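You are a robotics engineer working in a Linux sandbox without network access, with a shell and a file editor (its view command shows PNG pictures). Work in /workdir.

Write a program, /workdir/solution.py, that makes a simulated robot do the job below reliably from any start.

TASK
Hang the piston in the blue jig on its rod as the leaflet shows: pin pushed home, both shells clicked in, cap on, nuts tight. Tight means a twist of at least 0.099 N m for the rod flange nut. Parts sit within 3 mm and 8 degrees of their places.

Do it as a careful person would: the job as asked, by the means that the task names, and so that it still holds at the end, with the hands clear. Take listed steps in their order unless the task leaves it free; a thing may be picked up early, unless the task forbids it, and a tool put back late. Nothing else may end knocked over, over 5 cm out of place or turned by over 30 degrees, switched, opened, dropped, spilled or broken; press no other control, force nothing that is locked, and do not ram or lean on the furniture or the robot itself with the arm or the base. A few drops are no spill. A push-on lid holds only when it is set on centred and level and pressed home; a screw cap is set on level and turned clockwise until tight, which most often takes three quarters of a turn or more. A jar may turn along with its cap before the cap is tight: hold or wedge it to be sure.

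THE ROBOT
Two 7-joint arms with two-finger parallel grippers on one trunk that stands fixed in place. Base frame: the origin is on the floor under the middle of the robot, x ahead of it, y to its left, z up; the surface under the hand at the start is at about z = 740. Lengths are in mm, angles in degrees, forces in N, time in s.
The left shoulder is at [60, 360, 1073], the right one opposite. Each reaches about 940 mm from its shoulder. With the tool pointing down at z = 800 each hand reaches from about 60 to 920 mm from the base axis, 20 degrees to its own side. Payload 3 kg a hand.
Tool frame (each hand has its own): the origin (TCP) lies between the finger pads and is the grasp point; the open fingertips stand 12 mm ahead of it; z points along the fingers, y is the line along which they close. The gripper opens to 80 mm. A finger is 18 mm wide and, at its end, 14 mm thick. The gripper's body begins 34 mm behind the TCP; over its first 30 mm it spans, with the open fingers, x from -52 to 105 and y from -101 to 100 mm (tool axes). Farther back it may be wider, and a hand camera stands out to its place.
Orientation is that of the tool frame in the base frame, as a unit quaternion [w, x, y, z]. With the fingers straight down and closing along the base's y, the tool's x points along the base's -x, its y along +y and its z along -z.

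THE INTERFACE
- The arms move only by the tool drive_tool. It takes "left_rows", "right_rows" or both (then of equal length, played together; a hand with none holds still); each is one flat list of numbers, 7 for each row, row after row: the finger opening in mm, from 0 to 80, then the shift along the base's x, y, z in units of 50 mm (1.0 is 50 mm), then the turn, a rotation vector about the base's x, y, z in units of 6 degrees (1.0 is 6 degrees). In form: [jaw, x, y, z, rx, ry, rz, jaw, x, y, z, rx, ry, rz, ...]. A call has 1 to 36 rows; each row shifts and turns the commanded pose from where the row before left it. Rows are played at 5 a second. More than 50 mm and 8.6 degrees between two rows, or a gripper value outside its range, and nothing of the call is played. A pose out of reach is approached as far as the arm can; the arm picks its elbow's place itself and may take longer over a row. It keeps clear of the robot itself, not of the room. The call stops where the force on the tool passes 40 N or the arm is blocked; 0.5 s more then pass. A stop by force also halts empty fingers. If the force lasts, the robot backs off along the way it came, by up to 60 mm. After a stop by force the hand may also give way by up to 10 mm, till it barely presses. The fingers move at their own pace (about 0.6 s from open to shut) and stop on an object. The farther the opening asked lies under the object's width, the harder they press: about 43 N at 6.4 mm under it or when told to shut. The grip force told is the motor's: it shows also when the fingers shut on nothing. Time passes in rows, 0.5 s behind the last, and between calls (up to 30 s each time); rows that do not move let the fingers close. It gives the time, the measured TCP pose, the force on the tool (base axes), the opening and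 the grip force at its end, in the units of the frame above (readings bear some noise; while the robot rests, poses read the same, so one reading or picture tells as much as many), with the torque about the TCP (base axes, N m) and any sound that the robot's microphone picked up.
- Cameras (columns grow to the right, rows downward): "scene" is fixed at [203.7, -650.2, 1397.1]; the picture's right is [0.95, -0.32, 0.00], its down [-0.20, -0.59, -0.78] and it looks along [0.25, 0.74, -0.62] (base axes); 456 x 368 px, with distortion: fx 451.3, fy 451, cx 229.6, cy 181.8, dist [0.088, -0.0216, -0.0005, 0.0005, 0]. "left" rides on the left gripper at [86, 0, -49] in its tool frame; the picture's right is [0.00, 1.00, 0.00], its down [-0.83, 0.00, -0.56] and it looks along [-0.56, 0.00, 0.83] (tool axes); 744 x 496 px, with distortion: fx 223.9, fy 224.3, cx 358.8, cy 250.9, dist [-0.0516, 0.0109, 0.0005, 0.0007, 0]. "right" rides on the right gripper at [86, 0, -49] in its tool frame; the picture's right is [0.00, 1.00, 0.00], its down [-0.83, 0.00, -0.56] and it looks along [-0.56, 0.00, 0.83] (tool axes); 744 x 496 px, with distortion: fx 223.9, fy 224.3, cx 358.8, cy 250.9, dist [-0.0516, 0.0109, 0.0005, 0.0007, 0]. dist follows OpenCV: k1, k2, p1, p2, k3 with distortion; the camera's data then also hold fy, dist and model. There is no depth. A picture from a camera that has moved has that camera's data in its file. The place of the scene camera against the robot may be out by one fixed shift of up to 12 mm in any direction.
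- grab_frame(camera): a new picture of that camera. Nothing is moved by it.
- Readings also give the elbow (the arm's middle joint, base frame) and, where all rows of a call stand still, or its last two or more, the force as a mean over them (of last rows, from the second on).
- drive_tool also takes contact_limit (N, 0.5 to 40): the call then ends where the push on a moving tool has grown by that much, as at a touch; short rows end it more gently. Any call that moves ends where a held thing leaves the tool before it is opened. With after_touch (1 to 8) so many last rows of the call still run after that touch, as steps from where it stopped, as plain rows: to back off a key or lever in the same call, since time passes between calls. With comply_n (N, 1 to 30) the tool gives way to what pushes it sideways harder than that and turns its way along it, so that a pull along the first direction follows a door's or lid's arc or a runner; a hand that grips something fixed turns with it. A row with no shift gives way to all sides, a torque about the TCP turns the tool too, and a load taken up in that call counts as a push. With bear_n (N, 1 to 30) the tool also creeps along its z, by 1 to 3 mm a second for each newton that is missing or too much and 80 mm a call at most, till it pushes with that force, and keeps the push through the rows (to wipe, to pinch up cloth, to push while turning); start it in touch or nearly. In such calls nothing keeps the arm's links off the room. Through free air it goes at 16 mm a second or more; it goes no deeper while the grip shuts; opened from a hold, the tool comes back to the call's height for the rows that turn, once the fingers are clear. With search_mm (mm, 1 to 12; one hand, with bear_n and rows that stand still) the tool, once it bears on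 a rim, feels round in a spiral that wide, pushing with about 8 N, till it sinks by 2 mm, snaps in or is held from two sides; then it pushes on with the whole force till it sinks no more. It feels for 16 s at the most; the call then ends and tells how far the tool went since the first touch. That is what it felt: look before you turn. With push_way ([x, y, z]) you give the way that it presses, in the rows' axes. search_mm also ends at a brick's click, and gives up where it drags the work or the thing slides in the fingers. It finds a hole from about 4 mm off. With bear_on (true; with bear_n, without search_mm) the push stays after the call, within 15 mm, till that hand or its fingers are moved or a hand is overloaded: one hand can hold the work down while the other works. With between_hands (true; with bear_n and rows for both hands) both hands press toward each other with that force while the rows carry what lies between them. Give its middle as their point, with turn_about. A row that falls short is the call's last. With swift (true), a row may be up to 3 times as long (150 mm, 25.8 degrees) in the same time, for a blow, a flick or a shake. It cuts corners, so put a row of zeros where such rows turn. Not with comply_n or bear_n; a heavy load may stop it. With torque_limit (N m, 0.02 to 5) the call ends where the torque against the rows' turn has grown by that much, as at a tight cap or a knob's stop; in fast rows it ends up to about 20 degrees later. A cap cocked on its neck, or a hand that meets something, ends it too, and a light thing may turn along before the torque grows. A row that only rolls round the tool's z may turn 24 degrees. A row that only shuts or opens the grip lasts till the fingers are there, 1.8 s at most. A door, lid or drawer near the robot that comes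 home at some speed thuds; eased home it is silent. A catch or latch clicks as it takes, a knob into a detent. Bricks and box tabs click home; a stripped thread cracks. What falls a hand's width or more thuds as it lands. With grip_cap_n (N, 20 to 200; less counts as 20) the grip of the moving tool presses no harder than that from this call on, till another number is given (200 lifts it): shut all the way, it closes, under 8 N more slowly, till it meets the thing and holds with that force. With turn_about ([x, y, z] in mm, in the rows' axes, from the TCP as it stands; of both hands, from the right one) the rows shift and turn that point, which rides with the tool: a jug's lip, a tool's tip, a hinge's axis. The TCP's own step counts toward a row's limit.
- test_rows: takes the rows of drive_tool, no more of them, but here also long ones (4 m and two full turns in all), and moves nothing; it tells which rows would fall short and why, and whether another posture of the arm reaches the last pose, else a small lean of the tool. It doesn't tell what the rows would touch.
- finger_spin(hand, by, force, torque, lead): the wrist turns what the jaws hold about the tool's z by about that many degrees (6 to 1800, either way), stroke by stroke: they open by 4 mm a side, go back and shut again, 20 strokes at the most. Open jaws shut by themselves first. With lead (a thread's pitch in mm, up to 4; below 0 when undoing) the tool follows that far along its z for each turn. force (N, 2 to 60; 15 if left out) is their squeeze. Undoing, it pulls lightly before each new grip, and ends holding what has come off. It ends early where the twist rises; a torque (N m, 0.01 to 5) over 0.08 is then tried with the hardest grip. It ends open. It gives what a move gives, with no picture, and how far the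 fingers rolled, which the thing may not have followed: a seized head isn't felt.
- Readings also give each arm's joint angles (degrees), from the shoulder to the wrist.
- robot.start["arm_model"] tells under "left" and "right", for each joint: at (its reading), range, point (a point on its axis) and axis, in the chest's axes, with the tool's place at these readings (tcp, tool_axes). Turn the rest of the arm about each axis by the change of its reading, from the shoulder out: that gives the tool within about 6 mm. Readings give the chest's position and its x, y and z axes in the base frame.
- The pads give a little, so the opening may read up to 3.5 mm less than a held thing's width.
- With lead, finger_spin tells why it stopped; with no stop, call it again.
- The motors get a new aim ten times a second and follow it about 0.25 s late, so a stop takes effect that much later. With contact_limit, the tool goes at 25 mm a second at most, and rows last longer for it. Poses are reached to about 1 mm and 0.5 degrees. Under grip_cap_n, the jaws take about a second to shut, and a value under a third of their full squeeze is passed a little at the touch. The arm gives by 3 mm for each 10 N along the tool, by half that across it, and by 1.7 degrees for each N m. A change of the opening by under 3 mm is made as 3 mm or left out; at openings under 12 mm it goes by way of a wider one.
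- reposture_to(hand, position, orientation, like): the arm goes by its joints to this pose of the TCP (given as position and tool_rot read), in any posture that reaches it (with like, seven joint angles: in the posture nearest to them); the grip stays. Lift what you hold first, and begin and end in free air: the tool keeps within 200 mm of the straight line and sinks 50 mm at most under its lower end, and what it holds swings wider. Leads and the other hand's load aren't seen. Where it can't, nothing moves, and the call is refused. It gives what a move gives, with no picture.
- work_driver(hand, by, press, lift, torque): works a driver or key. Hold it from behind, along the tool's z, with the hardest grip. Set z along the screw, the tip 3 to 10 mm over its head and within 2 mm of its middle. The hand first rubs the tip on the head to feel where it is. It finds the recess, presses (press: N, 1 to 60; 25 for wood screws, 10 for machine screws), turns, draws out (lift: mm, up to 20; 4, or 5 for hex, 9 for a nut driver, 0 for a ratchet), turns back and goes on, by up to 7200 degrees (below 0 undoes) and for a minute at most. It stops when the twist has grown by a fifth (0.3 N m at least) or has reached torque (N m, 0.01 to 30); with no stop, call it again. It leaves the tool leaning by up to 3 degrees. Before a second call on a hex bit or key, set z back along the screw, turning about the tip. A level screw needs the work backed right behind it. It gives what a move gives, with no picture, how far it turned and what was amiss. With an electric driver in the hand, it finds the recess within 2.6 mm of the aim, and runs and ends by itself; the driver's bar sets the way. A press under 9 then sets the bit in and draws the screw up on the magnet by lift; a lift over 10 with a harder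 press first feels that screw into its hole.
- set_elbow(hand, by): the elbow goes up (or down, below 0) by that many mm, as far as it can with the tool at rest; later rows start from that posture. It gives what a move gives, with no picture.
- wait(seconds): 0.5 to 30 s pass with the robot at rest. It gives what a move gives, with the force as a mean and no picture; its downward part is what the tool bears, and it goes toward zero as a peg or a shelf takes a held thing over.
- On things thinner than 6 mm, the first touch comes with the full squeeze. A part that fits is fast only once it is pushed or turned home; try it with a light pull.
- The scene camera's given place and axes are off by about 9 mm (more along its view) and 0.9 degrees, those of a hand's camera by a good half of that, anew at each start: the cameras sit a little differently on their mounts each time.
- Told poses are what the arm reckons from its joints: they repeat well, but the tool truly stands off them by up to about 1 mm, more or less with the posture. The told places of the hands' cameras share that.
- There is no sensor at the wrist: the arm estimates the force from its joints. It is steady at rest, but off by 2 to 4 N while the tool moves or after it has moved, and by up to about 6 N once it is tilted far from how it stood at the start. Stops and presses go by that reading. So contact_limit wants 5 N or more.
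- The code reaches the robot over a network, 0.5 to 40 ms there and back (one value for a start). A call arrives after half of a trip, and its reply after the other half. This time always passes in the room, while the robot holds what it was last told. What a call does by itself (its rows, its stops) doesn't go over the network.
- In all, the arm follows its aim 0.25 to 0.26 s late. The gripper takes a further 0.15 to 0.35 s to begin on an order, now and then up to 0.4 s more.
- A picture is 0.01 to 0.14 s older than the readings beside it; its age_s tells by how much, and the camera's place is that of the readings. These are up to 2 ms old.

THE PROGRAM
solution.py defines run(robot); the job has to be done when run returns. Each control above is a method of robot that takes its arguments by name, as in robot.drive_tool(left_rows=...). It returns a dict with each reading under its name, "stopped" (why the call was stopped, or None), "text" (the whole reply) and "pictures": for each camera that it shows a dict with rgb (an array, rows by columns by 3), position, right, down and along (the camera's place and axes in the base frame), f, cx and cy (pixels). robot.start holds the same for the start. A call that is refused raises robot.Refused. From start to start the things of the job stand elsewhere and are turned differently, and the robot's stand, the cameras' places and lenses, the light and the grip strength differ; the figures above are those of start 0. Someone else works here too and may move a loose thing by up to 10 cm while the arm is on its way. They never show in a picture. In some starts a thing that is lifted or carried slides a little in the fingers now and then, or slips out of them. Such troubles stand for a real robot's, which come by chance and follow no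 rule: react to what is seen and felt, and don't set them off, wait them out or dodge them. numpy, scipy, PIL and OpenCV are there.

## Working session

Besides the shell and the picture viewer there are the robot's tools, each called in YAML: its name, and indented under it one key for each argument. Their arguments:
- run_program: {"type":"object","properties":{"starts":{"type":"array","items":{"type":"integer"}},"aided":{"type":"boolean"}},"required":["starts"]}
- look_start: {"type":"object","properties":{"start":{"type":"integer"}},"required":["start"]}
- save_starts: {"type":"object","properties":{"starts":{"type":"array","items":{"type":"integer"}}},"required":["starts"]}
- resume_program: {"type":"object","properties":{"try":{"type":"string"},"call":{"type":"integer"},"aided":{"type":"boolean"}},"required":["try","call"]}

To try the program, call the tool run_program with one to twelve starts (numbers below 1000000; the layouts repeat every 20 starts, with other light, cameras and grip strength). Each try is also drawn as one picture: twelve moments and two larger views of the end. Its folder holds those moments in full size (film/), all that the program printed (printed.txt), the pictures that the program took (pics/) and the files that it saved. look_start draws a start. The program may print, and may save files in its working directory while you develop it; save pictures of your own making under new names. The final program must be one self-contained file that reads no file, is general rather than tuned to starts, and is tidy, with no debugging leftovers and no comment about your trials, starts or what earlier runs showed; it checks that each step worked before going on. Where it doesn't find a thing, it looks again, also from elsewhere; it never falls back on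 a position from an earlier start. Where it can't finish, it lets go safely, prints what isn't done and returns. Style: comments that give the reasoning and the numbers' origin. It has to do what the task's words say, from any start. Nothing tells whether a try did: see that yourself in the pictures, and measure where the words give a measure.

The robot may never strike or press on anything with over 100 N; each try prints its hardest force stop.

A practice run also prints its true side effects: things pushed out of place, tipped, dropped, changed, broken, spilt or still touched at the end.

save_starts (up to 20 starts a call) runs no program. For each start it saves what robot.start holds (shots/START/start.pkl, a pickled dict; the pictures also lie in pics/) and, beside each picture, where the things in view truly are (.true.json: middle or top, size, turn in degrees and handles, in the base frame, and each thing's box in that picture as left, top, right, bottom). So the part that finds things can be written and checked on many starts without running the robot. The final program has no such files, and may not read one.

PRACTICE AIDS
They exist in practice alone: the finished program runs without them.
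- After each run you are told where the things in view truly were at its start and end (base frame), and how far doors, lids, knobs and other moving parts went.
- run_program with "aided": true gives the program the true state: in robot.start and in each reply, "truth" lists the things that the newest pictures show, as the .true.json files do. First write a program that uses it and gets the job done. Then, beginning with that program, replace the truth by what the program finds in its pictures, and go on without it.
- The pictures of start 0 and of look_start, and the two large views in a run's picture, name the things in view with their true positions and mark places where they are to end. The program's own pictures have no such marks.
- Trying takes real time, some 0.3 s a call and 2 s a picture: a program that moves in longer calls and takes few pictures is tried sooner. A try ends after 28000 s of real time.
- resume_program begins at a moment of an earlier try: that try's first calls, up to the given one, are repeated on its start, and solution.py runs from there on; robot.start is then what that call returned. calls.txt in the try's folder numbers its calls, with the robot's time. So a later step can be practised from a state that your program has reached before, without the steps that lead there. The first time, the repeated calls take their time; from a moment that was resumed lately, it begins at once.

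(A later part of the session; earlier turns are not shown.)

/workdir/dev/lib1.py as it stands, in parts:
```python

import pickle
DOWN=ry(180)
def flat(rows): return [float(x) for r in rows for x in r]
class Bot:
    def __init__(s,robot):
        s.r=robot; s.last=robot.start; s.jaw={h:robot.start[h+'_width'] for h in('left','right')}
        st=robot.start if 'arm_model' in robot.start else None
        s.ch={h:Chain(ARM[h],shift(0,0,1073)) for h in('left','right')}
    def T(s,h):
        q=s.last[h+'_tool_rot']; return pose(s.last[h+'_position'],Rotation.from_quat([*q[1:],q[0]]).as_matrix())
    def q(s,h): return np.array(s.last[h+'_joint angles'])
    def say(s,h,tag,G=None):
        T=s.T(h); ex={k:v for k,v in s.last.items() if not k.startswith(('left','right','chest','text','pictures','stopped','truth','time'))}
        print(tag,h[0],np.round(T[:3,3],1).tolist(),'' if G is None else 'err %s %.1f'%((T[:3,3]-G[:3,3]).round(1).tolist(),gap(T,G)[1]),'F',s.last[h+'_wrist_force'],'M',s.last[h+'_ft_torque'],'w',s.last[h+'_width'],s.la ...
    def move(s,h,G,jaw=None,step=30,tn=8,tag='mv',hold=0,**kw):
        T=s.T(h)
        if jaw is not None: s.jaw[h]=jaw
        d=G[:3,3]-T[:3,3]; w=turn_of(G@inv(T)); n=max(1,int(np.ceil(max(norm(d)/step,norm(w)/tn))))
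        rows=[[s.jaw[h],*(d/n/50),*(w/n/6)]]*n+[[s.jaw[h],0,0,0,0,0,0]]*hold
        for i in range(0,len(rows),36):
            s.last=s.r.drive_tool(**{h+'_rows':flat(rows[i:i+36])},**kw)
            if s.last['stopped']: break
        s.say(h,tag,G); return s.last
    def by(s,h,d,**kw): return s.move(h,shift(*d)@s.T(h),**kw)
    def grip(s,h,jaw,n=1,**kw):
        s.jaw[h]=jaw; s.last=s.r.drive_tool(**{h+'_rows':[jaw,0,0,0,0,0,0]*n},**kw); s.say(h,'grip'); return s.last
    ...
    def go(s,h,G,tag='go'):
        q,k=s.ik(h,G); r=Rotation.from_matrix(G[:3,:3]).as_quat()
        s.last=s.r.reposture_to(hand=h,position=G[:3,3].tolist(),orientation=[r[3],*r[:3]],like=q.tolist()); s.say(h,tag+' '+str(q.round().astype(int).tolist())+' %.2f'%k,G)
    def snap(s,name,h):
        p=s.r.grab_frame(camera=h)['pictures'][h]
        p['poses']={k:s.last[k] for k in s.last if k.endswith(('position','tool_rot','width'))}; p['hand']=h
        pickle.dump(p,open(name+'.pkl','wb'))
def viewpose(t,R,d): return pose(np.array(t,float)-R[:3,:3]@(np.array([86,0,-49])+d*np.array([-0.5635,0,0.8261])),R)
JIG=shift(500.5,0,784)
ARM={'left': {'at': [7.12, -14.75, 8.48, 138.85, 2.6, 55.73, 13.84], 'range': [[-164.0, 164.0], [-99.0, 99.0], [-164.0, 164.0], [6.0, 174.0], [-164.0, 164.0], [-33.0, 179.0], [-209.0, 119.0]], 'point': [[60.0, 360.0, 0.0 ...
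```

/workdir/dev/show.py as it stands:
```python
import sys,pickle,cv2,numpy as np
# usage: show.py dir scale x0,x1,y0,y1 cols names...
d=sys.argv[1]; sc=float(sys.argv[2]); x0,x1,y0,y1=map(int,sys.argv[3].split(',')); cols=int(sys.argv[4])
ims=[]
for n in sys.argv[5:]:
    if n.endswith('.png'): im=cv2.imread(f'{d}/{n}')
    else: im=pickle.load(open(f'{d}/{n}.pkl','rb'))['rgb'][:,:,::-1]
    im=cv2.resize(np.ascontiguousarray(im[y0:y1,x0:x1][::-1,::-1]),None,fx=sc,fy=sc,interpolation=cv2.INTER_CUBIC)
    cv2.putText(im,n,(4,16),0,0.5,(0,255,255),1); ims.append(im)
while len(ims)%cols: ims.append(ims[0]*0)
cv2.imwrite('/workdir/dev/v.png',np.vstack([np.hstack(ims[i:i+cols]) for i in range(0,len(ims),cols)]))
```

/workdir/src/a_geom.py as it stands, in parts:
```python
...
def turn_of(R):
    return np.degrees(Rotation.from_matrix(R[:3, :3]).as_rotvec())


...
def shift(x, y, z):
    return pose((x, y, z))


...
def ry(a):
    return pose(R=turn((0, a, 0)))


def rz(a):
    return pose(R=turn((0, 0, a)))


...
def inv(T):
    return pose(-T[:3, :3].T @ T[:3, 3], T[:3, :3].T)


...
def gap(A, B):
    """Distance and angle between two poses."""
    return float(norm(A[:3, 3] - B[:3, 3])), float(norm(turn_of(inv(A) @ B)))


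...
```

View /workdir/start0/pics/000_scene.png

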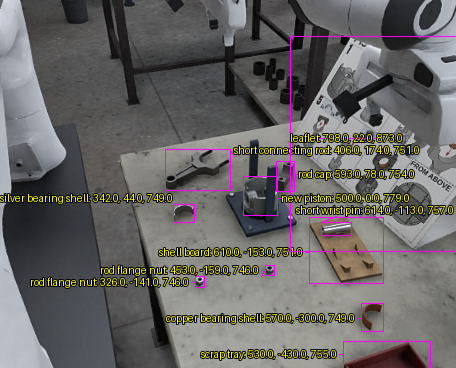

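```bash
cd /workdir && ls runs/002_start0 runs/003_start0 runs/004_start0 runs/005_start0; cat runs/005_start0/printed.txt | cut -c1-220
```

```text
runs/002_start0:
calls.txt
film
film.png
pics
printed.txt
solution.py

runs/003_start0:
ag.pkl
ag_b.pkl
calls.txt
cap.pkl
cap_b.pkl
cu.pkl
cu_b.pkl
film
film.png
jig_front.pkl
jig_front2.pkl
jig_front3.pkl
jig_side.pkl
jig_top.pkl
nut.pkl
nut_b.pkl
nut_c.pkl
pics
pin.pkl
pin_b.pkl
pin_c.pkl
printed.txt
rod.pkl
rod_b.pkl
solution.py
top.pkl

runs/004_start0:
ag.pkl
ag_b.pkl
calls.txt
cap.pkl
cap_b.pkl
film
film.png
g0.pkl
g1.pkl
g2.pkl
g2r.pkl
g3.pkl
j0.pkl
j1.pkl
j2.pkl
j3.pkl
j4.pkl
j5.pkl
j6.pkl
j7.pkl
pics
printed.txt
rod.pkl
rod_a.pkl
rod_b.pkl
rod_c.pkl
solution.py

runs/005_start0:
a0.pkl
a1.pkl
a2.pkl
a3.pkl
a4.pkl
a5.pkl
a6.pkl
a7.pkl
calls.txt
film
film.png
pics
printed.txt
solution.py
[[-7.75630861e-01 -4.04343596e-01 -4.84667953e-01  3.96832608e+02]
 [-3.42902816e-01  9.14607160e-01 -2.14269461e-01  1.69947585e+02]
 [ 5.29919264e-01  0.00000000e+00 -8.48048096e-01  7.51000000e+02]
 [ 0.00000000e+00  0.00000000e+00  0.00000000e+00  1.00000000e+00]] [[-5.29919264e-01  0.00000000e+00  8.48048096e-01  5.00500000e+02]
 [ 0.00000000e+00  1.00000000e+00  0.00000000e+00  0.00000000e+00]
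 [-8.48048096e-01  0.00000000e+00 -5.29919264e-01  8.41000000e+02]
 [ 0.00000000e+00  0.00000000e+00  0.00000000e+00  1.00000000e+00]]
go [10, -21, -2, 152, -1, 49, 9] 0.39 r [450.0, -300.3, 999.9] err [0.0, -0.3, -0.1] 0.2 F [0.7, -1.0, -0.3] M [0.21, 0.03, 0.12] w 80.0 0.0 J [9, -21, 0, 152, 0, 49, 9] t 2.1  
mv l [399.1, 170.9, 905.7] err [-0.2, -0.1, 0.5] 0.3 F [-1.7, -1.5, 0.3] M [0.22, -0.21, 0.13] w 45.0 0.0 J [10, 2, 10, 142, 24, 62, 28] t 4.0  
mv l [399.4, 171.5, 784.7] err [0.1, 0.5, -0.5] 0.6 F [-1.8, -1.3, 0.8] M [0.27, -0.1, -0.07] w 45.0 0.1 J [10, 21, 11, 141, 27, 46, 22] t 5.6  
mv l [399.5, 170.5, 755.3] err [0.2, -0.5, 0.1] 0.5 F [-0.8, -0.3, 2.9] M [0.44, 0.2, 0.05] w 45.0 0.0 J [11, 26, 11, 139, 27, 42, 21] t 7.3  
grip l [399.3, 170.5, 755.3]  F [-1.1, -0.7, 0.5] M [0.33, 0.18, 0.07] w 22.8 42.7 J [11, 26, 11, 139, 26, 42, 21] t 9.2  
mv l [399.4, 170.8, 815.2] err [0.1, 0.3, -0.1] 0.1 F [-1.9, -1.8, -3.4] M [0.35, -0.02, 0.23] w 22.8 43.6 J [10, 16, 11, 142, 26, 49, 24] t 10.1  
mv l [349.5, 270.8, 975.6] err [0.2, -0.2, 0.4] 0.1 F [-1.5, -1.6, -3.3] M [0.44, 0.0, 0.18] w 22.8 43.2 J [4, -18, 4, 152, 18, 76, 22] t 12.1  
go [-38, -58, 105, 152, 33, -5, 51] 2.22 l [415.8, 0.3, 943.7] err [-0.5, 0.3, 0.1] 0.3 F [0.5, 0.4, -3.0] M [-0.31, -0.25, 0.07] w 22.8 43.2 J [-38, -58, 105, 152, 33, -4, 52] t 15.7  
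mv l [437.1, 0.2, 892.9] err [0.8, 0.2, -0.7] 0.3 F [0.3, 1.0, -2.8] M [-0.46, -0.24, 0.22] w 22.8 42.9 J [-49, -60, 115, 148, 32, -12, 54] t 16.8  
mv l [495.8, -1.1, 889.5] err [-0.5, -1.1, 0.9] 0.4 F [-0.1, 0.3, -1.9] M [-0.2, -0.2, 0.02] w 22.8 42.9 J [-62, -59, 118, 142, 28, -15, 52] t 17.7  
mv l [496.8, 1.3, 888.5] err [0.5, 1.3, -0.1] 0.3 F [0.0, 0.9, -2.7] M [-0.43, -0.21, -0.08] w 22.8 43.1 J [-62, -60, 118, 142, 28, -16, 52] t 18.5  
mv l [496.9, 0.4, 871.3] err [0.6, 0.4, 32.7] 0.3 F [0.7, -0.1, -2.3] M [-0.23, -0.17, 0.21] w 22.8 42.8 J [-64, -62, 120, 141, 28, -17, 54] t 20.5 stopped in row 7 (left hand): the force on the tool changed by as much a
grip l [496.6, 0.6, 870.9]  F [-0.1, 0.8, 1.9] M [-0.4, -0.13, 0.08] w 40.1 1.6 J [-64, -62, 120, 141, 28, -17, 54] t 22.6  
mv l [453.5, 0.4, 898.0] err [-0.6, -0.2, 0.8] 0.4 F [-1.2, 1.1, -2.4] M [-0.3, -0.41, 0.0] w 40.4 2.6 J [-52, -60, 115, 147, 31, -12, 53] t 23.8  
```

```bash
cd /workdir && python3 dev/show.py runs/004_start0 1.0 0,744,0,420 2 j0 j2 j4 j6 g1 g2
```

```text
(no output)
```

View /workdir/dev/v.png

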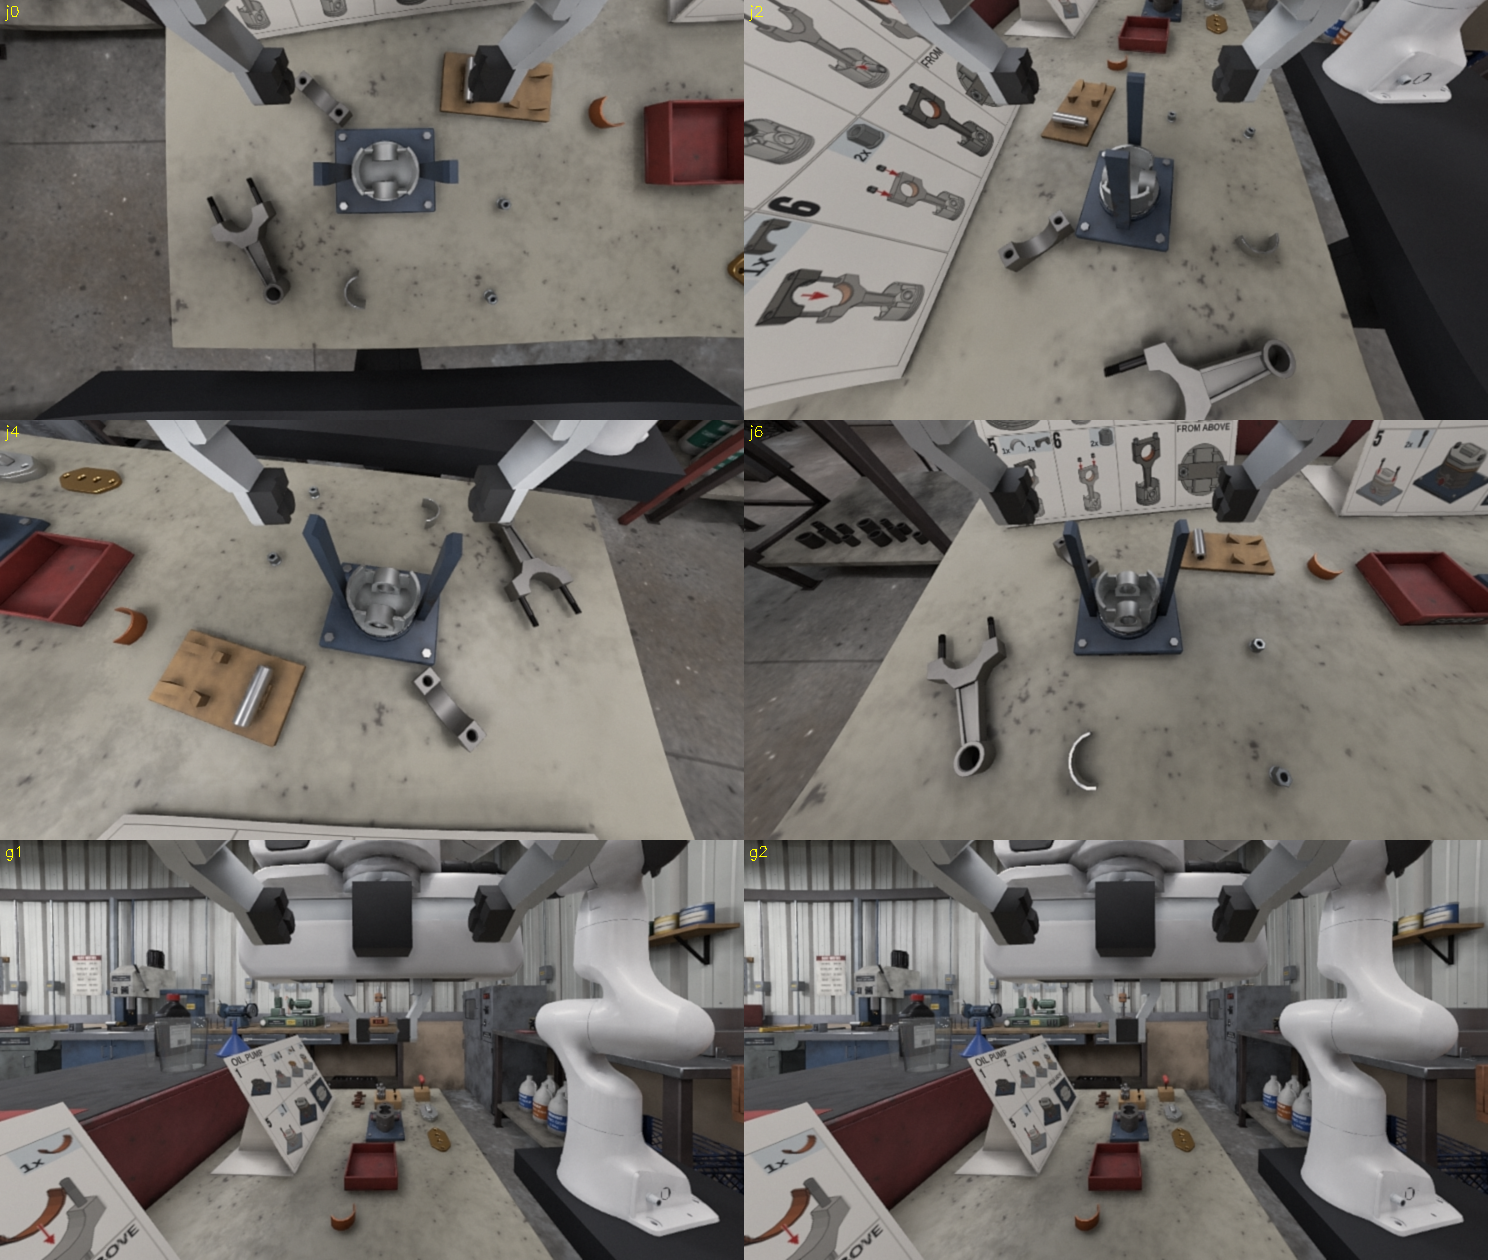

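```bash
cd /workdir && python3 - <<'E'
s=open('dev/lib1.py').read()
s=s.replace("JIG=shift(500.5,0,784)\n","")
s=s.replace("import pickle\n","import pickle\nLOG=open('log.txt','w')\ndef log(*a): print(*a,file=LOG,flush=True)\n")
s=s.replace("        print(tag,h[0]","        log(s.n(),tag,h[0]")
s=s.replace("s.last['stopped'] or '',ex or '')","(s.last['stopped'] or '')[:60],ex or '')\n        if 'truth' in s.last: s.tr=s.last['truth']")
s=s.replace("    def q(s,h)","    def n(s): return ''\n    def q(s,h)")
s=s.replace("s.jaw={h:robot.start[h+'_width']","s.jaw={h:min(80,robot.start[h+'_width'])")
s=s.replace("    def by(s,h,d","""    def fine(s,h,G,tag='fine',**kw):
        s.move(h,G,tag=tag,**kw)
        for k in range(3):
            d,a=gap(s.T(h),G)
            if d<0.3 and a<0.3 or s.last['stopped']: break
            s.move(h,G,tag=' corr')
        return s.last
    def raw(s,h,rows,tag='raw',**kw):
        s.last=s.r.drive_tool(**{h+'_rows':flat(rows)},**kw); s.say(h,tag); log('   TEXT',s.last['text'][:400].replace('\\n',' | ')); return s.last
    def things(s,*names,cam='scene'):
        r=s.r.grab_frame(camera=cam)
        for t in r.get('truth',[]):
            if any(n in t['name'] for n in names): log('   TRUE',t['name'],t['centre'],t['yaw'],t['tilt'],t['foot_top_z'],{k:v for k,v in t.items() if k not in('name','centre','yaw','tilt','foot_top_z','size','box')})
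    def by(s,h,d""")
open('dev/lib1.py','w').write(s)
E
cat > dev/e6.py <<'E'
J=shift(500,0,784)
def rod(b):
    R0=shift(344.7,146.9,751)@rz(23.85)@ry(90)
    G=shift(0,0,57)@ry(122)@shift(0,0,-5)
    b.go('right',shift(450,-300,1000)@DOWN)
    P=R0@G
    b.move('left',shift(0,0,150)@P,jaw=45)
    b.fine('left',shift(0,0,20)@P)
    b.move('left',P,contact_limit=8)
    b.grip('left',0)
    b.by('left',(0,0,60))
    b.move('left',shift(-50,100,220)@P)
    Q=J@G
    b.go('left',shift(-80,0,100)@Q)
    b.move('left',shift(-60,0,45)@Q)
    for dx in (0,-1.2,1.2,-2.4):
        b.fine('left',shift(dx,0,36)@Q)
        b.things('rod')
        b.move('left',shift(dx,0,-6)@Q,contact_limit=8,step=3)
        if b.T('left')[2,3]<Q[2,3]+8: break
    b.things('rod','piston')
    b.snap('a5','left')
    b.grip('left',32)
    b.things('rod','piston')
    b.snap('a6','left')
    b.move('left',b.T('left')@shift(0,0,-50))
    b.snap('a7','left')
    b.things('rod','piston')
    b.move('left',shift(-30,0,-20)@b.T('left'))
    b.snap('a8','left')
    b.move('left',shift(-30,60,120)@b.T('left'))
    b.go('left',shift(380,330,1050)@DOWN)
def run(robot):
    b=Bot(robot)
    rod(b)
E
cat > dev/mk.sh <<'E'
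#!/bin/bash
cd /workdir; cat src/a_geom.py src/b_models.py src/c_kin.py src/d_vision.py dev/lib1.py "$@" > solution.py
E
chmod +x dev/mk.sh; dev/mk.sh dev/e6.py
```

```text
(no output)
```

run_program:
  starts: [0]
  aided: true

```text
start 0: the program ran to its end; ended at 37 s after 36 calls; force stops 0; side effects: none; picture: runs/007_start0/film.png
truly, at the start (base frame, mm): short connecting rod middle [406.0, 174.0, 751.0], turned -149.0 degrees; short wrist pin middle [614.0, -113.0, 757.0], turned -96.0 degrees; rod cap middle [593.0, 78.0, 754.0], turned -42.0 degrees; copper bearing shell middle [570.0, -300.0, 749.0], turned 143.0 degrees; silver bearing shell middle [342.0, 44.0, 749.0], turned 119.0 degrees; rod flange nut middle [326.0, -141.0, 746.0], turned -169.0 degrees; rod flange nut middle [453.0, -159.0, 746.0], turned -152.0 degrees; shell board middle [610.0, -153.0, 751.0], turned 174.0 degrees; leaflet middle [798.0, 22.0, 873.0], turned -82.0 degrees; new piston middle [500.0, 0.0, 779.0], turned -180.0 degrees; scrap tray middle [530.0, -430.0, 755.0], turned -90.0 degrees
truly, at the end (base frame, mm): short connecting rod middle [500.0, 0.0, 851.0], turned 0.0 degrees; short wrist pin middle [614.0, -113.0, 757.0], turned -96.0 degrees; rod cap middle [593.0, 78.0, 754.0], turned -42.0 degrees; copper bearing shell middle [570.0, -300.0, 749.0], turned 143.0 degrees; silver bearing shell middle [342.0, 44.0, 749.0], turned 119.0 degrees; rod flange nut middle [326.0, -141.0, 746.0], turned -169.0 degrees; rod flange nut middle [453.0, -159.0, 746.0], turned -152.0 degrees; scrap tray middle [530.0, -430.0, 755.0], turned -90.0 degrees; shell board middle [610.0, -153.0, 751.0], turned 174.0 degrees; wear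 plate middle [350.0, -545.0, 743.0], turned -90.0 degrees; new piston middle [500.0, 0.0, 779.0], turned -180.0 degrees
```

```bash
cd /workdir && cut -c1-230 runs/007_start0/log.txt; python3 dev/show.py runs/007_start0 2.0 200,540,0,420 2 a5 a6 a7 a8
```

```text
 go [10, -21, -2, 152, -1, 49, 9] 0.39 r [449.9, -300.2, 1000.1] err [-0.1, -0.2, 0.1] 0.3 F [0.9, -1.3, 0.3] M [0.24, 0.09, 0.05] w 80.0 0.0 J [9, -21, -1, 152, 0, 49, 9] t 1.9  
 mv l [399.4, 170.8, 905.5] err [0.1, -0.2, 0.3] 0.3 F [-1.4, -1.8, -0.3] M [0.46, -0.04, 0.1] w 45.0 0.2 J [10, 2, 10, 142, 24, 62, 28] t 3.9  
 fine l [400.0, 171.0, 774.9] err [0.7, -0.0, -0.3] 0.2 F [-0.8, -1.4, 1.1] M [0.33, -0.16, 0.08] w 45.0 0.1 J [10, 22, 11, 140, 26, 44, 22] t 5.4  
  corr l [399.0, 171.2, 774.7] err [-0.3, 0.2, -0.5] 0.2 F [-1.0, -1.2, 0.4] M [0.33, -0.18, 0.21] w 45.0 0.2 J [11, 22, 11, 140, 27, 44, 22] t 6.1  
  corr l [399.0, 171.4, 775.8] err [-0.3, 0.4, 0.6] 0.2 F [-2.0, -1.6, -0.4] M [0.26, -0.2, 0.01] w 45.0 0.0 J [11, 22, 11, 141, 27, 44, 22] t 6.8  
  corr l [400.1, 170.9, 774.9] err [0.8, -0.1, -0.3] 0.5 F [-1.1, -2.2, 0.3] M [0.57, -0.01, 0.09] w 45.0 0.0 J [11, 23, 11, 140, 26, 45, 22] t 7.6  
 mv l [398.5, 171.2, 755.3] err [-0.8, 0.2, 0.1] 0.2 F [-1.7, -0.4, 0.7] M [0.26, -0.13, 0.4] w 45.0 0.1 J [11, 26, 11, 140, 27, 42, 21] t 8.9  
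 grip l [398.8, 171.0, 755.4]  F [-1.8, -0.8, 1.1] M [0.25, 0.01, 0.23] w 22.8 43.3 J [11, 26, 11, 140, 27, 42, 21] t 10.2  
 mv l [397.9, 170.5, 815.5] err [-0.9, -0.5, 0.1] 0.1 F [-1.3, -1.2, -3.5] M [0.48, -0.01, 0.09] w 22.8 43.2 J [10, 16, 11, 142, 26, 49, 24] t 11.1  
 mv l [350.2, 271.5, 974.4] err [0.9, 0.5, -0.8] 0.4 F [-0.6, -1.3, -2.9] M [0.27, -0.22, 0.12] w 22.8 42.8 J [3, -18, 4, 152, 17, 75, 22] t 13.1  
 go [-38, -58, 105, 152, 33, -5, 51] 2.22 l [416.2, -0.3, 943.8] err [0.4, -0.3, 0.2] 0.3 F [0.4, 1.4, -1.7] M [-0.3, -0.18, -0.02] w 22.8 43.3 J [-38, -58, 105, 152, 32, -4, 51] t 16.7  
 mv l [435.3, 0.1, 887.8] err [-0.5, 0.1, -0.8] 0.3 F [-0.5, 0.6, -1.9] M [-0.37, -0.34, 0.05] w 22.8 43.4 J [-49, -61, 116, 148, 33, -12, 55] t 17.6  
 fine l [495.8, -0.0, 880.1] err [0.0, -0.0, 0.5] 0.3 F [0.0, 1.3, -2.2] M [-0.22, -0.24, 0.1] w 22.8 43.3 J [-63, -60, 119, 141, 28, -16, 53] t 18.7  
  corr l [496.4, 0.2, 879.5] err [0.6, 0.2, -0.1] 0.4 F [0.1, 1.4, -2.3] M [-0.29, -0.22, 0.07] w 22.8 42.6 J [-63, -60, 119, 141, 28, -16, 53] t 19.5  
  corr l [495.0, -0.4, 880.1] err [-0.8, -0.4, 0.5] 0.6 F [0.1, 0.5, -1.9] M [-0.37, -0.15, -0.14] w 22.8 43.1 J [-63, -60, 119, 142, 28, -16, 54] t 20.2  
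  corr l [495.9, 0.1, 879.1] err [0.1, 0.1, -0.5] 0.4 F [0.5, 1.2, -3.1] M [-0.41, -0.18, -0.16] w 22.8 42.6 J [-63, -61, 119, 141, 28, -16, 53] t 20.9  
   TRUE short connecting rod [500.0, 0.0, 887.0] 0.0 0 [805.0, 969.0] {}
   TRUE rod cap [593.0, 78.0, 754.0] -42.0 0 [740.0, 768.0] {}
   TRUE rod flange nut [326.0, -141.0, 746.0] -169.0 0 [740.0, 752.0] {}
   TRUE rod flange nut [453.0, -159.0, 746.0] -152.0 0 [740.0, 752.0] {}
 mv l [496.8, 0.8, 871.3] err [1.0, 0.8, 33.7] 0.3 F [-0.6, 1.0, -2.9] M [-0.39, -0.42, 0.06] w 22.8 43.3 J [-64, -62, 120, 141, 28, -16, 54] t 22.5 stopped in row 5 (left hand): the force on the tool changed  
 fine l [493.6, 0.1, 878.6] err [-1.0, 0.1, -1.0] 0.2 F [0.8, 0.4, -3.2] M [-0.35, -0.2, -0.01] w 22.8 43.0 J [-63, -60, 119, 142, 28, -16, 54] t 23.2  
  corr l [495.2, -0.4, 880.1] err [0.6, -0.4, 0.5] 0.2 F [-0.7, 1.0, -2.8] M [-0.42, -0.45, 0.0] w 22.8 42.8 J [-63, -60, 119, 141, 28, -16, 53] t 24.0  
  corr l [494.8, -0.1, 879.8] err [0.2, -0.1, 0.2] 0.5 F [-0.2, 0.9, -2.1] M [-0.35, -0.24, -0.02] w 22.8 42.9 J [-63, -60, 119, 142, 28, -16, 53] t 24.7  
  corr l [493.7, 0.3, 879.1] err [-0.9, 0.3, -0.5] 0.3 F [0.4, 1.0, -3.5] M [-0.38, -0.21, -0.05] w 22.8 43.0 J [-62, -61, 119, 142, 28, -16, 54] t 25.4  
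   TRUE short connecting rod [498.0, 0.0, 887.0] 0.0 0 [805.0, 969.0] {}
   TRUE rod cap [593.0, 78.0, 754.0] -42.0 0 [740.0, 768.0] {}
   TRUE rod flange nut [326.0, -141.0, 746.0] -169.0 0 [740.0, 752.0] {}
   TRUE rod flange nut [453.0, -159.0, 746.0] -152.0 0 [740.0, 752.0] {}
 mv l [495.9, 0.0, 843.0] err [1.3, 0.0, 5.4] 0.3 F [0.1, 1.3, -3.2] M [-0.39, -0.28, -0.05] w 22.8 43.2 J [-66, -65, 123, 139, 29, -18, 56] t 28.9 stopped in row 14 (left hand): the force on the tool changed 
   TRUE short connecting rod [500.0, 0.0, 851.0] 0.0 0 [769.0, 933.0] {}
   TRUE rod cap [593.0, 78.0, 754.0] -42.0 0 [740.0, 768.0] {}
   TRUE rod flange nut [326.0, -141.0, 746.0] -169.0 0 [740.0, 752.0] {}
   TRUE rod flange nut [453.0, -159.0, 746.0] -152.0 0 [740.0, 752.0] {}
   TRUE new piston [500.0, 0.0, 779.0] -180.0 0 [752.0, 806.0] {}
 grip l [496.0, 0.0, 843.3]  F [-0.1, 1.4, 0.6] M [-0.34, -0.34, -0.19] w 31.8 0.1 J [-66, -64, 123, 139, 29, -18, 56] t 30.4  
   TRUE short connecting rod [500.0, 0.0, 851.0] 0.0 0 [769.0, 933.0] {}
   TRUE rod cap [593.0, 78.0, 754.0] -42.0 0 [740.0, 768.0] {}
   TRUE rod flange nut [326.0, -141.0, 746.0] -169.0 0 [740.0, 752.0] {}
   TRUE rod flange nut [453.0, -159.0, 746.0] -152.0 0 [740.0, 752.0] {}
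   TRUE new piston [500.0, 0.0, 779.0] -180.0 0 [752.0, 806.0] {}
 mv l [453.4, 0.6, 869.3] err [-0.2, 0.6, -0.5] 0.5 F [-0.1, 0.8, 0.5] M [-0.34, -0.23, 0.23] w 31.8 0.1 J [-55, -62, 119, 146, 32, -14, 56] t 31.4  
   TRUE short connecting rod [500.0, 0.0, 851.0] 0.0 0 [769.0, 933.0] {}
   TRUE rod cap [593.0, 78.0, 754.0] -42.0 0 [740.0, 768.0] {}
   TRUE rod flange nut [326.0, -141.0, 746.0] -169.0 0 [740.0, 752.0] {}
   TRUE rod flange nut [453.0, -159.0, 746.0] -152.0 0 [740.0, 752.0] {}
   TRUE new piston [500.0, 0.0, 779.0] -180.0 0 [752.0, 806.0] {}
 mv l [422.6, 0.3, 849.3] err [-0.8, -0.3, 0.0] 0.0 F [0.7, 0.3, 1.6] M [-0.24, -0.06, 0.05] w 31.8 0.1 J [-50, -65, 121, 147, 35, -13, 59] t 32.4  
 mv l [392.5, 60.4, 969.0] err [-0.1, 0.1, -0.3] 0.3 F [0.4, 0.4, 0.9] M [-0.29, -0.07, -0.02] w 31.8 0.0 J [-27, -53, 97, 164, 34, -8, 47] t 33.9  
 go [-10, -42, 15, 159, 11, 63, -4] 0.93 l [379.7, 331.0, 1050.3] err [-0.3, 1.0, 0.3] 0.3 F [-2.0, 0.1, 1.6] M [0.1, -0.21, 0.17] w 31.8 0.0 J [-11, -42, 16, 159, 12, 63, -5] t 37.0  
```

View /workdir/dev/v.png

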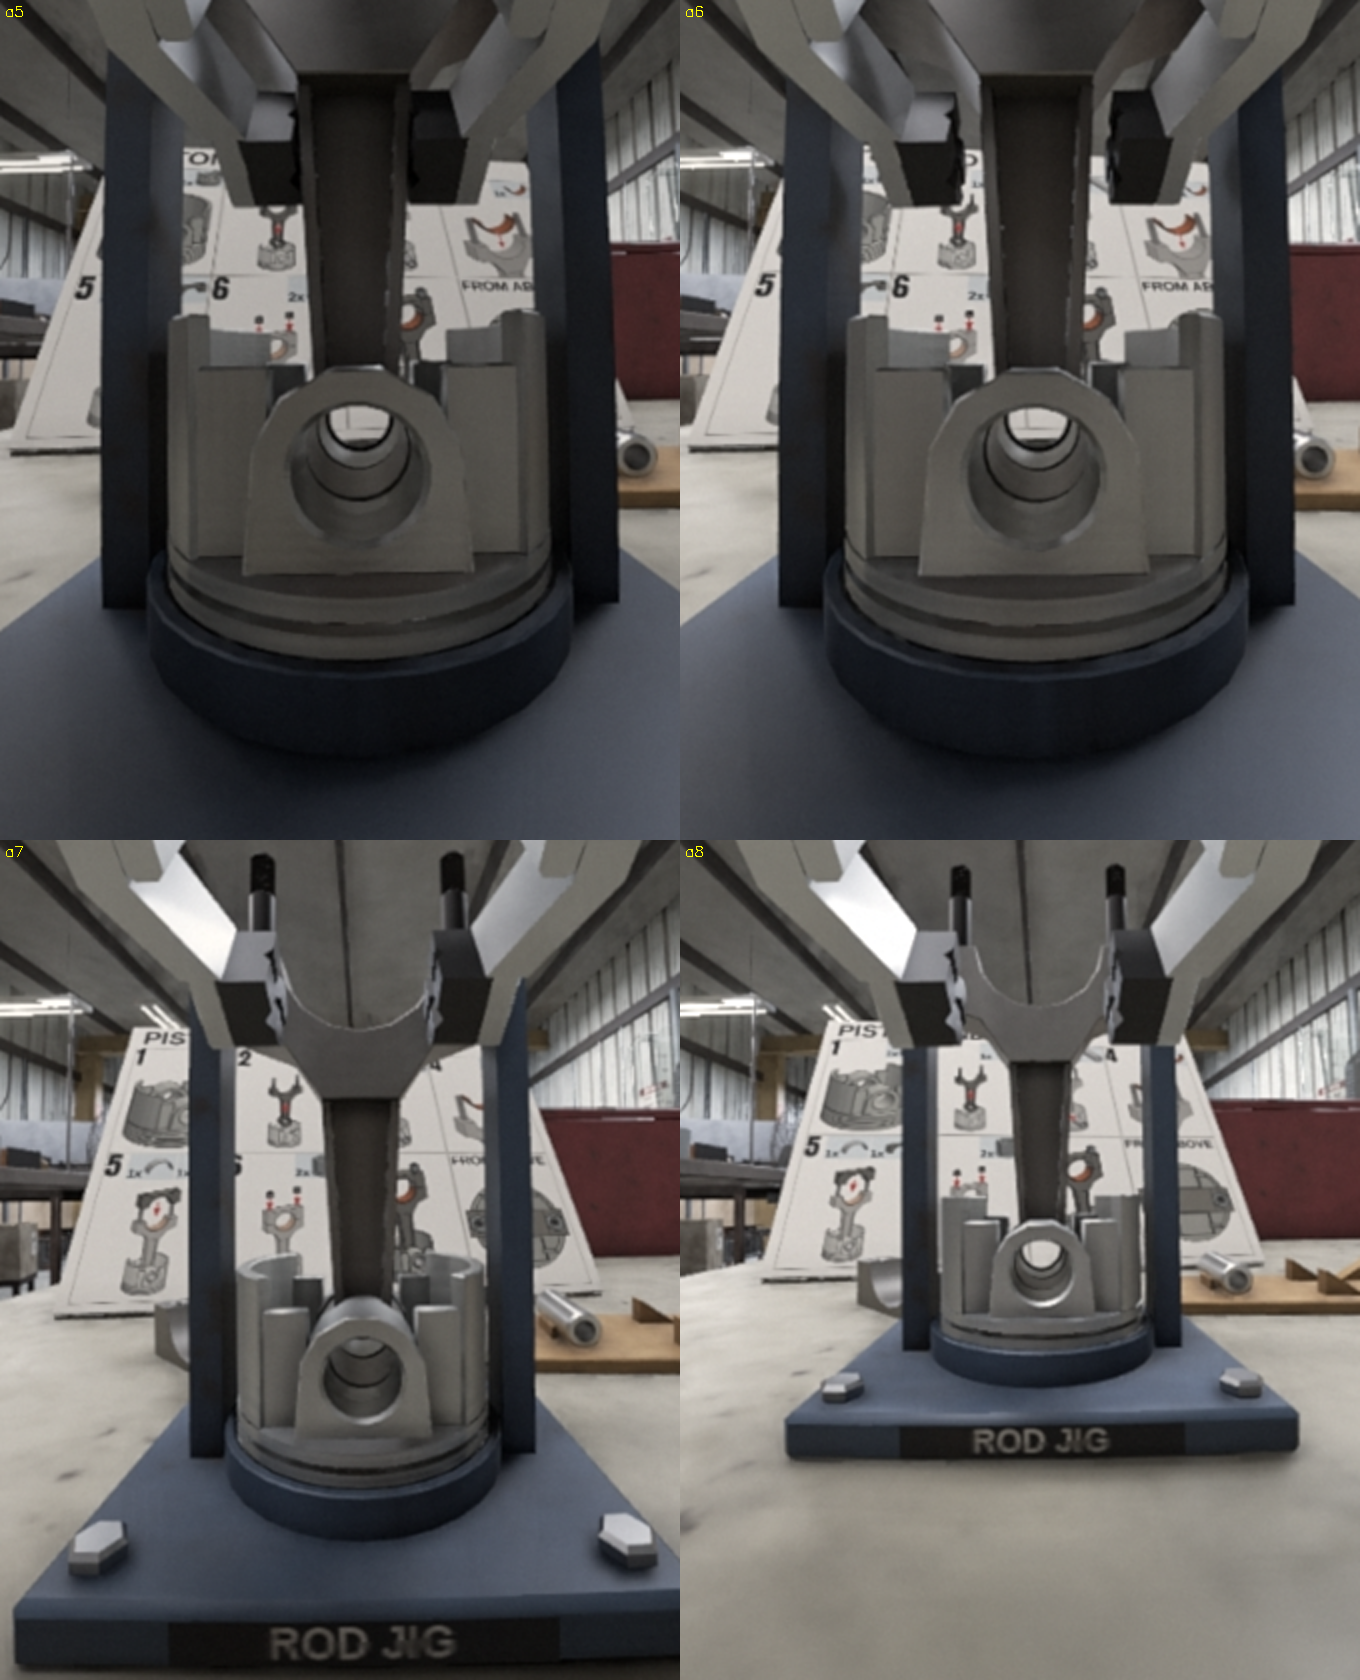

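```bash
cd /workdir && cat > dev/e7.py <<'E'
def run(robot):
    b=Bot(robot); h='left'
    b.move(h,shift(480,100,900)@DOWN,jaw=40)
    def st(d,n=1,hold=0,**kw):
        b.last=robot.drive_tool(left_rows=flat([[40,*(np.array(d)/50/n),0,0,0]]*n+[[40,0,0,0,0,0,0]]*hold),**kw)
        T=b.T(h); log(d,n,hold,(T[:3,3]-(480,100,900)).round(1),turn_of(T@inv(DOWN)).round(2),b.last['left_wrist_force'],b.last['time'])
    for i in range(5): st((0,0,0))
    for i in range(10): st((0.3,0,0))
    for i in range(4): st((0,0,0),hold=3)
    for i in range(10): st((-0.3,0,0),hold=2)
    for i in range(6): st((5*(-1)**i,0,0))
    for i in range(6): st((30*(-1)**i,0,0),hold=2)
    for i in range(3):
        b.last=robot.wait(seconds=0.5); log('wait',b.last['left_position'])
    for i in range(3):
        r=robot.grab_frame(camera=h); log('pic',r['pictures'][h]['position'],list(r.keys()))
    log(b.last['text'])
E
dev/mk.sh dev/e7.py
```

```text
(no output)
```

run_program:
  starts: [0]
  aided: true

```text
start 0: the program ran to its end; ended at 44 s after 48 calls; force stops 0; side effects: none; picture: runs/008_start0/film.png
truly, at the start (base frame, mm): short connecting rod middle [406.0, 174.0, 751.0], turned -149.0 degrees; short wrist pin middle [614.0, -113.0, 757.0], turned -96.0 degrees; rod cap middle [593.0, 78.0, 754.0], turned -42.0 degrees; copper bearing shell middle [570.0, -300.0, 749.0], turned 143.0 degrees; silver bearing shell middle [342.0, 44.0, 749.0], turned 119.0 degrees; rod flange nut middle [326.0, -141.0, 746.0], turned -169.0 degrees; rod flange nut middle [453.0, -159.0, 746.0], turned -152.0 degrees; shell board middle [610.0, -153.0, 751.0], turned 174.0 degrees; leaflet middle [798.0, 22.0, 873.0], turned -82.0 degrees; new piston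 middle [500.0, 0.0, 779.0], turned -180.0 degrees; scrap tray middle [530.0, -430.0, 755.0], turned -90.0 degrees
truly, at the end (base frame, mm): short connecting rod middle [406.0, 174.0, 751.0], turned -149.0 degrees; short wrist pin middle [614.0, -113.0, 757.0], turned -96.0 degrees; rod cap middle [593.0, 78.0, 754.0], turned -42.0 degrees; copper bearing shell middle [570.0, -300.0, 749.0], turned 143.0 degrees; silver bearing shell middle [342.0, 44.0, 749.0], turned 119.0 degrees; rod flange nut middle [326.0, -141.0, 746.0], turned -169.0 degrees; rod flange nut middle [453.0, -159.0, 746.0], turned -152.0 degrees; new piston middle [500.0, 0.0, 779.0], turned -180.0 degrees; shell board middle [610.0, -153.0, 751.0], turned 174.0 degrees; leaflet middle [798.0, 22.0, 873.0], turned -82.0 degrees; scrap tray middle [530.0, -430.0, 755.0], turned -90.0 degrees
```

```bash
cd /workdir && cut -c1-400 runs/008_start0/log.txt
```

```text
 mv l [480.2, 99.5, 900.1] err [0.2, -0.5, 0.1] 0.1 F [-1.5, 1.1, -0.6] M [-0.03, 0.01, 0.16] w 40.0 0.1 J [14, 7, 17, 138, -4, 35, 35] t 1.9  
(0, 0, 0) 1 0 [ 0.5 -0.3  0.6] [ 0.   -0.11  0.  ] [-1.2, 0.1, -0.1] 2.7
(0, 0, 0) 1 0 [ 0.4 -0.1  0.7] [ 0.   -0.11  0.  ] [-1.2, 0.2, 0.0] 3.4
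(0, 0, 0) 1 0 [ 0.5 -0.1  0.6] [ 0.   -0.11  0.  ] [-1.1, 0.3, -0.1] 4.1
(0, 0, 0) 1 0 [ 0.5 -0.1  0.7] [ 0.   -0.11  0.  ] [-1.1, 0.2, 0.0] 4.9
(0, 0, 0) 1 0 [ 0.5 -0.1  0.7] [ 0.   -0.11  0.  ] [-1.3, 0.3, -0.1] 5.6
(0.3, 0, 0) 1 0 [ 0.5 -0.1  0.7] [ 0.   -0.11  0.  ] [-1.1, 0.2, -0.2] 6.3
(0.3, 0, 0) 1 0 [ 0.4 -0.1  0.6] [ 0.   -0.11  0.  ] [-1.2, 0.3, 0.1] 7.0
(0.3, 0, 0) 1 0 [ 0.5 -0.1  0.7] [ 0.   -0.11  0.  ] [-1.1, 0.2, 0.0] 7.8
(0.3, 0, 0) 1 0 [ 1.4 -0.7  0.4] [0. 0. 0.] [-1.1, -0.5, 0.2] 8.5
(0.3, 0, 0) 1 0 [ 1.4 -0.7  0.4] [ 0.   -0.11  0.  ] [-1.1, -0.4, 0.2] 9.2
(0.3, 0, 0) 1 0 [ 1.4 -0.7  0.5] [ 0.   -0.11  0.  ] [-1.1, -0.6, 0.2] 10.0
(0.3, 0, 0) 1 0 [2.6 0.2 0.5] [0. 0. 0.] [-1.1, -0.3, -0.3] 10.7
(0.3, 0, 0) 1 0 [2.5 0.1 0.4] [ 0.   -0.11  0.  ] [-1.1, -0.2, -0.2] 11.4
(0.3, 0, 0) 1 0 [2.6 0.1 0.4] [ 0.   -0.11  0.  ] [-1.2, -0.3, -0.2] 12.2
(0.3, 0, 0) 1 0 [2.5 0.1 0.4] [ 0.   -0.11  0.  ] [-1.2, -0.1, -0.3] 12.9
(0, 0, 0) 1 3 [2.6 0.1 0.4] [ 0.   -0.11  0.  ] [-1.1, -0.1, -0.2] 14.2
(0, 0, 0) 1 3 [2.5 0.1 0.4] [ 0.   -0.11  0.  ] [-1.1, -0.2, -0.4] 15.5
(0, 0, 0) 1 3 [2.6 0.1 0.4] [ 0.   -0.11  0.  ] [-1.0, -0.2, -0.2] 16.9
(0, 0, 0) 1 3 [2.5 0.1 0.4] [ 0.   -0.11  0.  ] [-1.2, -0.2, -0.2] 18.2
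(-0.3, 0, 0) 1 2 [2.5 0.1 0.4] [ 0.   -0.11  0.  ] [-1.2, -0.2, -0.2] 19.3
(-0.3, 0, 0) 1 2 [2.5 0.1 0.4] [ 0.   -0.11  0.  ] [-1.2, -0.1, -0.2] 20.5
(-0.3, 0, 0) 1 2 [2.5 0.1 0.4] [ 0.   -0.11  0.  ] [-1.0, -0.2, -0.3] 21.6
(-0.3, 0, 0) 1 2 [2.6 0.1 0.4] [ 0.   -0.11  0.  ] [-1.2, -0.3, -0.2] 22.7
(-0.3, 0, 0) 1 2 [ 1.4 -0.5  0.5] [ 0.   -0.11  0.  ] [0.2, 0.0, -0.1] 23.9
(-0.3, 0, 0) 1 2 [ 1.4 -0.5  0.5] [ 0.   -0.11  0.  ] [0.1, -0.1, 0.0] 25.0
(-0.3, 0, 0) 1 2 [ 1.4 -0.5  0.5] [ 0.   -0.11  0.  ] [0.1, 0.0, 0.1] 26.1
(-0.3, 0, 0) 1 2 [ 0.8 -0.2  0.3] [ 0.   -0.11  0.  ] [0.2, 0.0, -0.2] 27.2
(-0.3, 0, 0) 1 2 [ 0.8 -0.2  0.3] [ 0.   -0.11  0.  ] [0.1, -0.2, -0.4] 28.4
(-0.3, 0, 0) 1 2 [ 0.8 -0.3  0.3] [ 0.   -0.11  0.  ] [0.2, 0.0, -0.2] 29.5
(5, 0, 0) 1 0 [ 4.9 -0.5  0.5] [0. 0. 0.] [-1.5, -0.9, 0.8] 30.2
(-5, 0, 0) 1 0 [ 0.  -0.3  0. ] [ 0.   -0.11  0.  ] [-1.8, -0.6, -0.1] 30.9
(5, 0, 0) 1 0 [5.8 0.1 0.6] [0. 0. 0.] [-0.3, 0.1, -0.5] 31.7
(-5, 0, 0) 1 0 [ 0.  -0.6  0.2] [ 0.   -0.11  0.  ] [0.3, -0.4, 0.9] 32.4
(5, 0, 0) 1 0 [ 4.6 -0.5  0.6] [0. 0. 0.] [-0.7, 0.6, -1.1] 33.1
(-5, 0, 0) 1 0 [ 0.3 -0.2 -0.2] [0. 0. 0.] [-0.1, 0.5, 0.3] 33.9
(30, 0, 0) 1 2 [30.   0.   0.6] [ 0.   -0.11  0.  ] [0.0, 0.6, 0.0] 35.0
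(-30, 0, 0) 1 2 [-0.2 -0.4  0.5] [ 0.   -0.11  0.  ] [-1.5, 0.1, 0.9] 36.1
(30, 0, 0) 1 2 [30.   0.1  0.2] [ 0.   -0.11  0.  ] [-2.1, -0.3, 1.0] 37.2
(-30, 0, 0) 1 2 [-0.2  0.1  0.5] [ 0.   -0.11  0.  ] [-0.8, -0.3, 0.6] 38.4
(30, 0, 0) 1 2 [30.5 -0.3  0.2] [0. 0. 0.] [-0.8, -0.5, 0.4] 39.5
(-30, 0, 0) 1 2 [-0.3 -0.3  0.2] [ 0.   -0.11  0.  ] [-1.2, -0.6, 0.2] 40.6
wait [479.8, 99.6, 900.2]
wait [479.8, 99.6, 900.2]
wait [479.9, 99.6, 900.2]
pic [393.9  99.6 949.8] ['stopped', 'text', 'taken', 'truth', 'pictures']
pic [393.9  99.6 949.8] ['stopped', 'text', 'taken', 'truth', 'pictures']
pic [393.9  99.6 949.8] ['stopped', 'text', 'taken', 'truth', 'pictures']
time: 43.7
left_position: [479.9, 99.6, 900.2]
left_tool_rot: [0.001, 0.0, 1.0, 0.0]
left_wrist_force: [-1.2, -0.7, 0.3]
left_mean force: [-1.18, -0.68, 0.18]
left_ft_torque: [0.22, -0.27, 0.03]
left_width: 40.0
left_grasp_force: 0.0
left_joint angles: [14.3, 7.3, 17.2, 138.5, -3.8, 34.5, 34.5]
left_elbow: [168.9, 307.0, 1376.1]
right_position: [631.9, -177.4, 1013.9]
right_tool_rot: [0.0, 0.0, 1.0, 0.0]
right_wrist_force: [-0.4, -0.9, -0.8]
right_mean force: [-0.36, -0.99, -0.82]
right_ft_torque: [0.04, -0.04, -0.01]
right_width: 80.0
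right_grasp_force: 0.1
right_joint angles: [13.8, 12.1, 4.1, 111.5, -1.0, 56.4, 18.4]
right_elbow: [201.1, -318.9, 1364.9]
chest position: [-0.1, -0.0, 1073.0]
chest axes: [[1.0, 0.0, 0.0], [0.0, 1.0, 0.0], [0.0, 0.0, 1.0]]
```

```bash
cd /workdir && python3 - <<'E'
s=open('dev/lib1.py').read()
s=s.replace("        st=robot.start if 'arm_model' in robot.start else None\n","        s.aim={h:s.T(h) for h in('left','right')}\n")
s=s.replace("""hold=0,**kw):
        T=s.T(h)""","""hold=0,**kw):
        T=s.aim[h]""")
s=s.replace("        s.say(h,tag,G); return s.last\n    def fine","        s.aim[h]=s.T(h) if s.last['stopped'] else G\n        s.say(h,tag,G); return s.last\n    def fine")
s=s.replace("if d<0.3 and a<0.3 or s.last['stopped']: break\n            s.move(h,G,tag=' corr')","if d<0.9 and a<0.4 or s.last['stopped']: break\n            s.aim[h]=s.T(h); s.move(h,G,tag=' corr')")
s=s.replace("s.say(h,tag); log('   TEXT',s.last['text'][:400].replace('\\n',' | '))","s.say(h,tag); s.aim[h]=s.T(h); s.note()")
s=s.replace("    def things(","    def note(s):\n        x=[l for l in s.last['text'].split('\\n') if not l.startswith(('left_','right_','chest','time'))]\n        if x: log('   TEXT',' | '.join(x)[:600])\n    def things(")
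s=s.replace("like=q.tolist()); s.say","like=q.tolist()); s.aim[h]=G; s.say")
s=s.replace("shift(*d)@s.T(h),**kw)","shift(*d)@s.aim[h],**kw)")
s=s.replace("if any(n in t['name'] for n in names)","if any(t['name'].endswith(n) for n in names)")
open('dev/lib1.py','w').write(s)
E
cat > dev/e8.py <<'E'
J=shift(500,0,783)
def pin(b):
    h='right'
    P0=shift(614.3,-113.4,757)@rz(-6)
    G=shift(-28,0,8)@ry(180-27)
    P=P0@G
    b.move(h,shift(0,0,200)@P,jaw=34)
    b.move(h,shift(0,0,20)@P)
    b.snap('p0',h)
    b.move(h,P,contact_limit=8)
    b.grip(h,0)
    b.by(h,(0,0,50))
    b.things('pin')
    b.snap('p1',h)
    b.by(h,(-50,-30,180))
    b.move(h,shift(-110,-60,200)@J@G)
    b.move(h,shift(-90,0,40)@J@G)
    b.snap('p2',h)
    b.fine(h,shift(-64,0,0)@J@G)
    b.snap('p3',h)
    b.things('pin',cam=h)
    b.move(h,shift(-17,0,0)@J@G,contact_limit=8,step=3); b.note()
    b.things('pin','rod','piston',cam=h)
    b.snap('p4',h)
    for k in range(3):
        if b.T(h)[0,3]>500-28-20: break
        b.raw(h,[[0,0,0,0,0,0,0]]*2,bear_n=12,search_mm=3,push_way=[1,0,0])
        b.things('pin','rod','piston',cam=h)
    b.snap('p5',h)
def run(robot):
    b=Bot(robot); b.jaw['left']=32
    pin(b)
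E
dev/mk.sh dev/e8.py; tail -3 runs/007_start0/calls.txt
```

```text
34 32.4 s grab_frame
35 33.9 s drive_tool
36 37.0 s reposture_to
```

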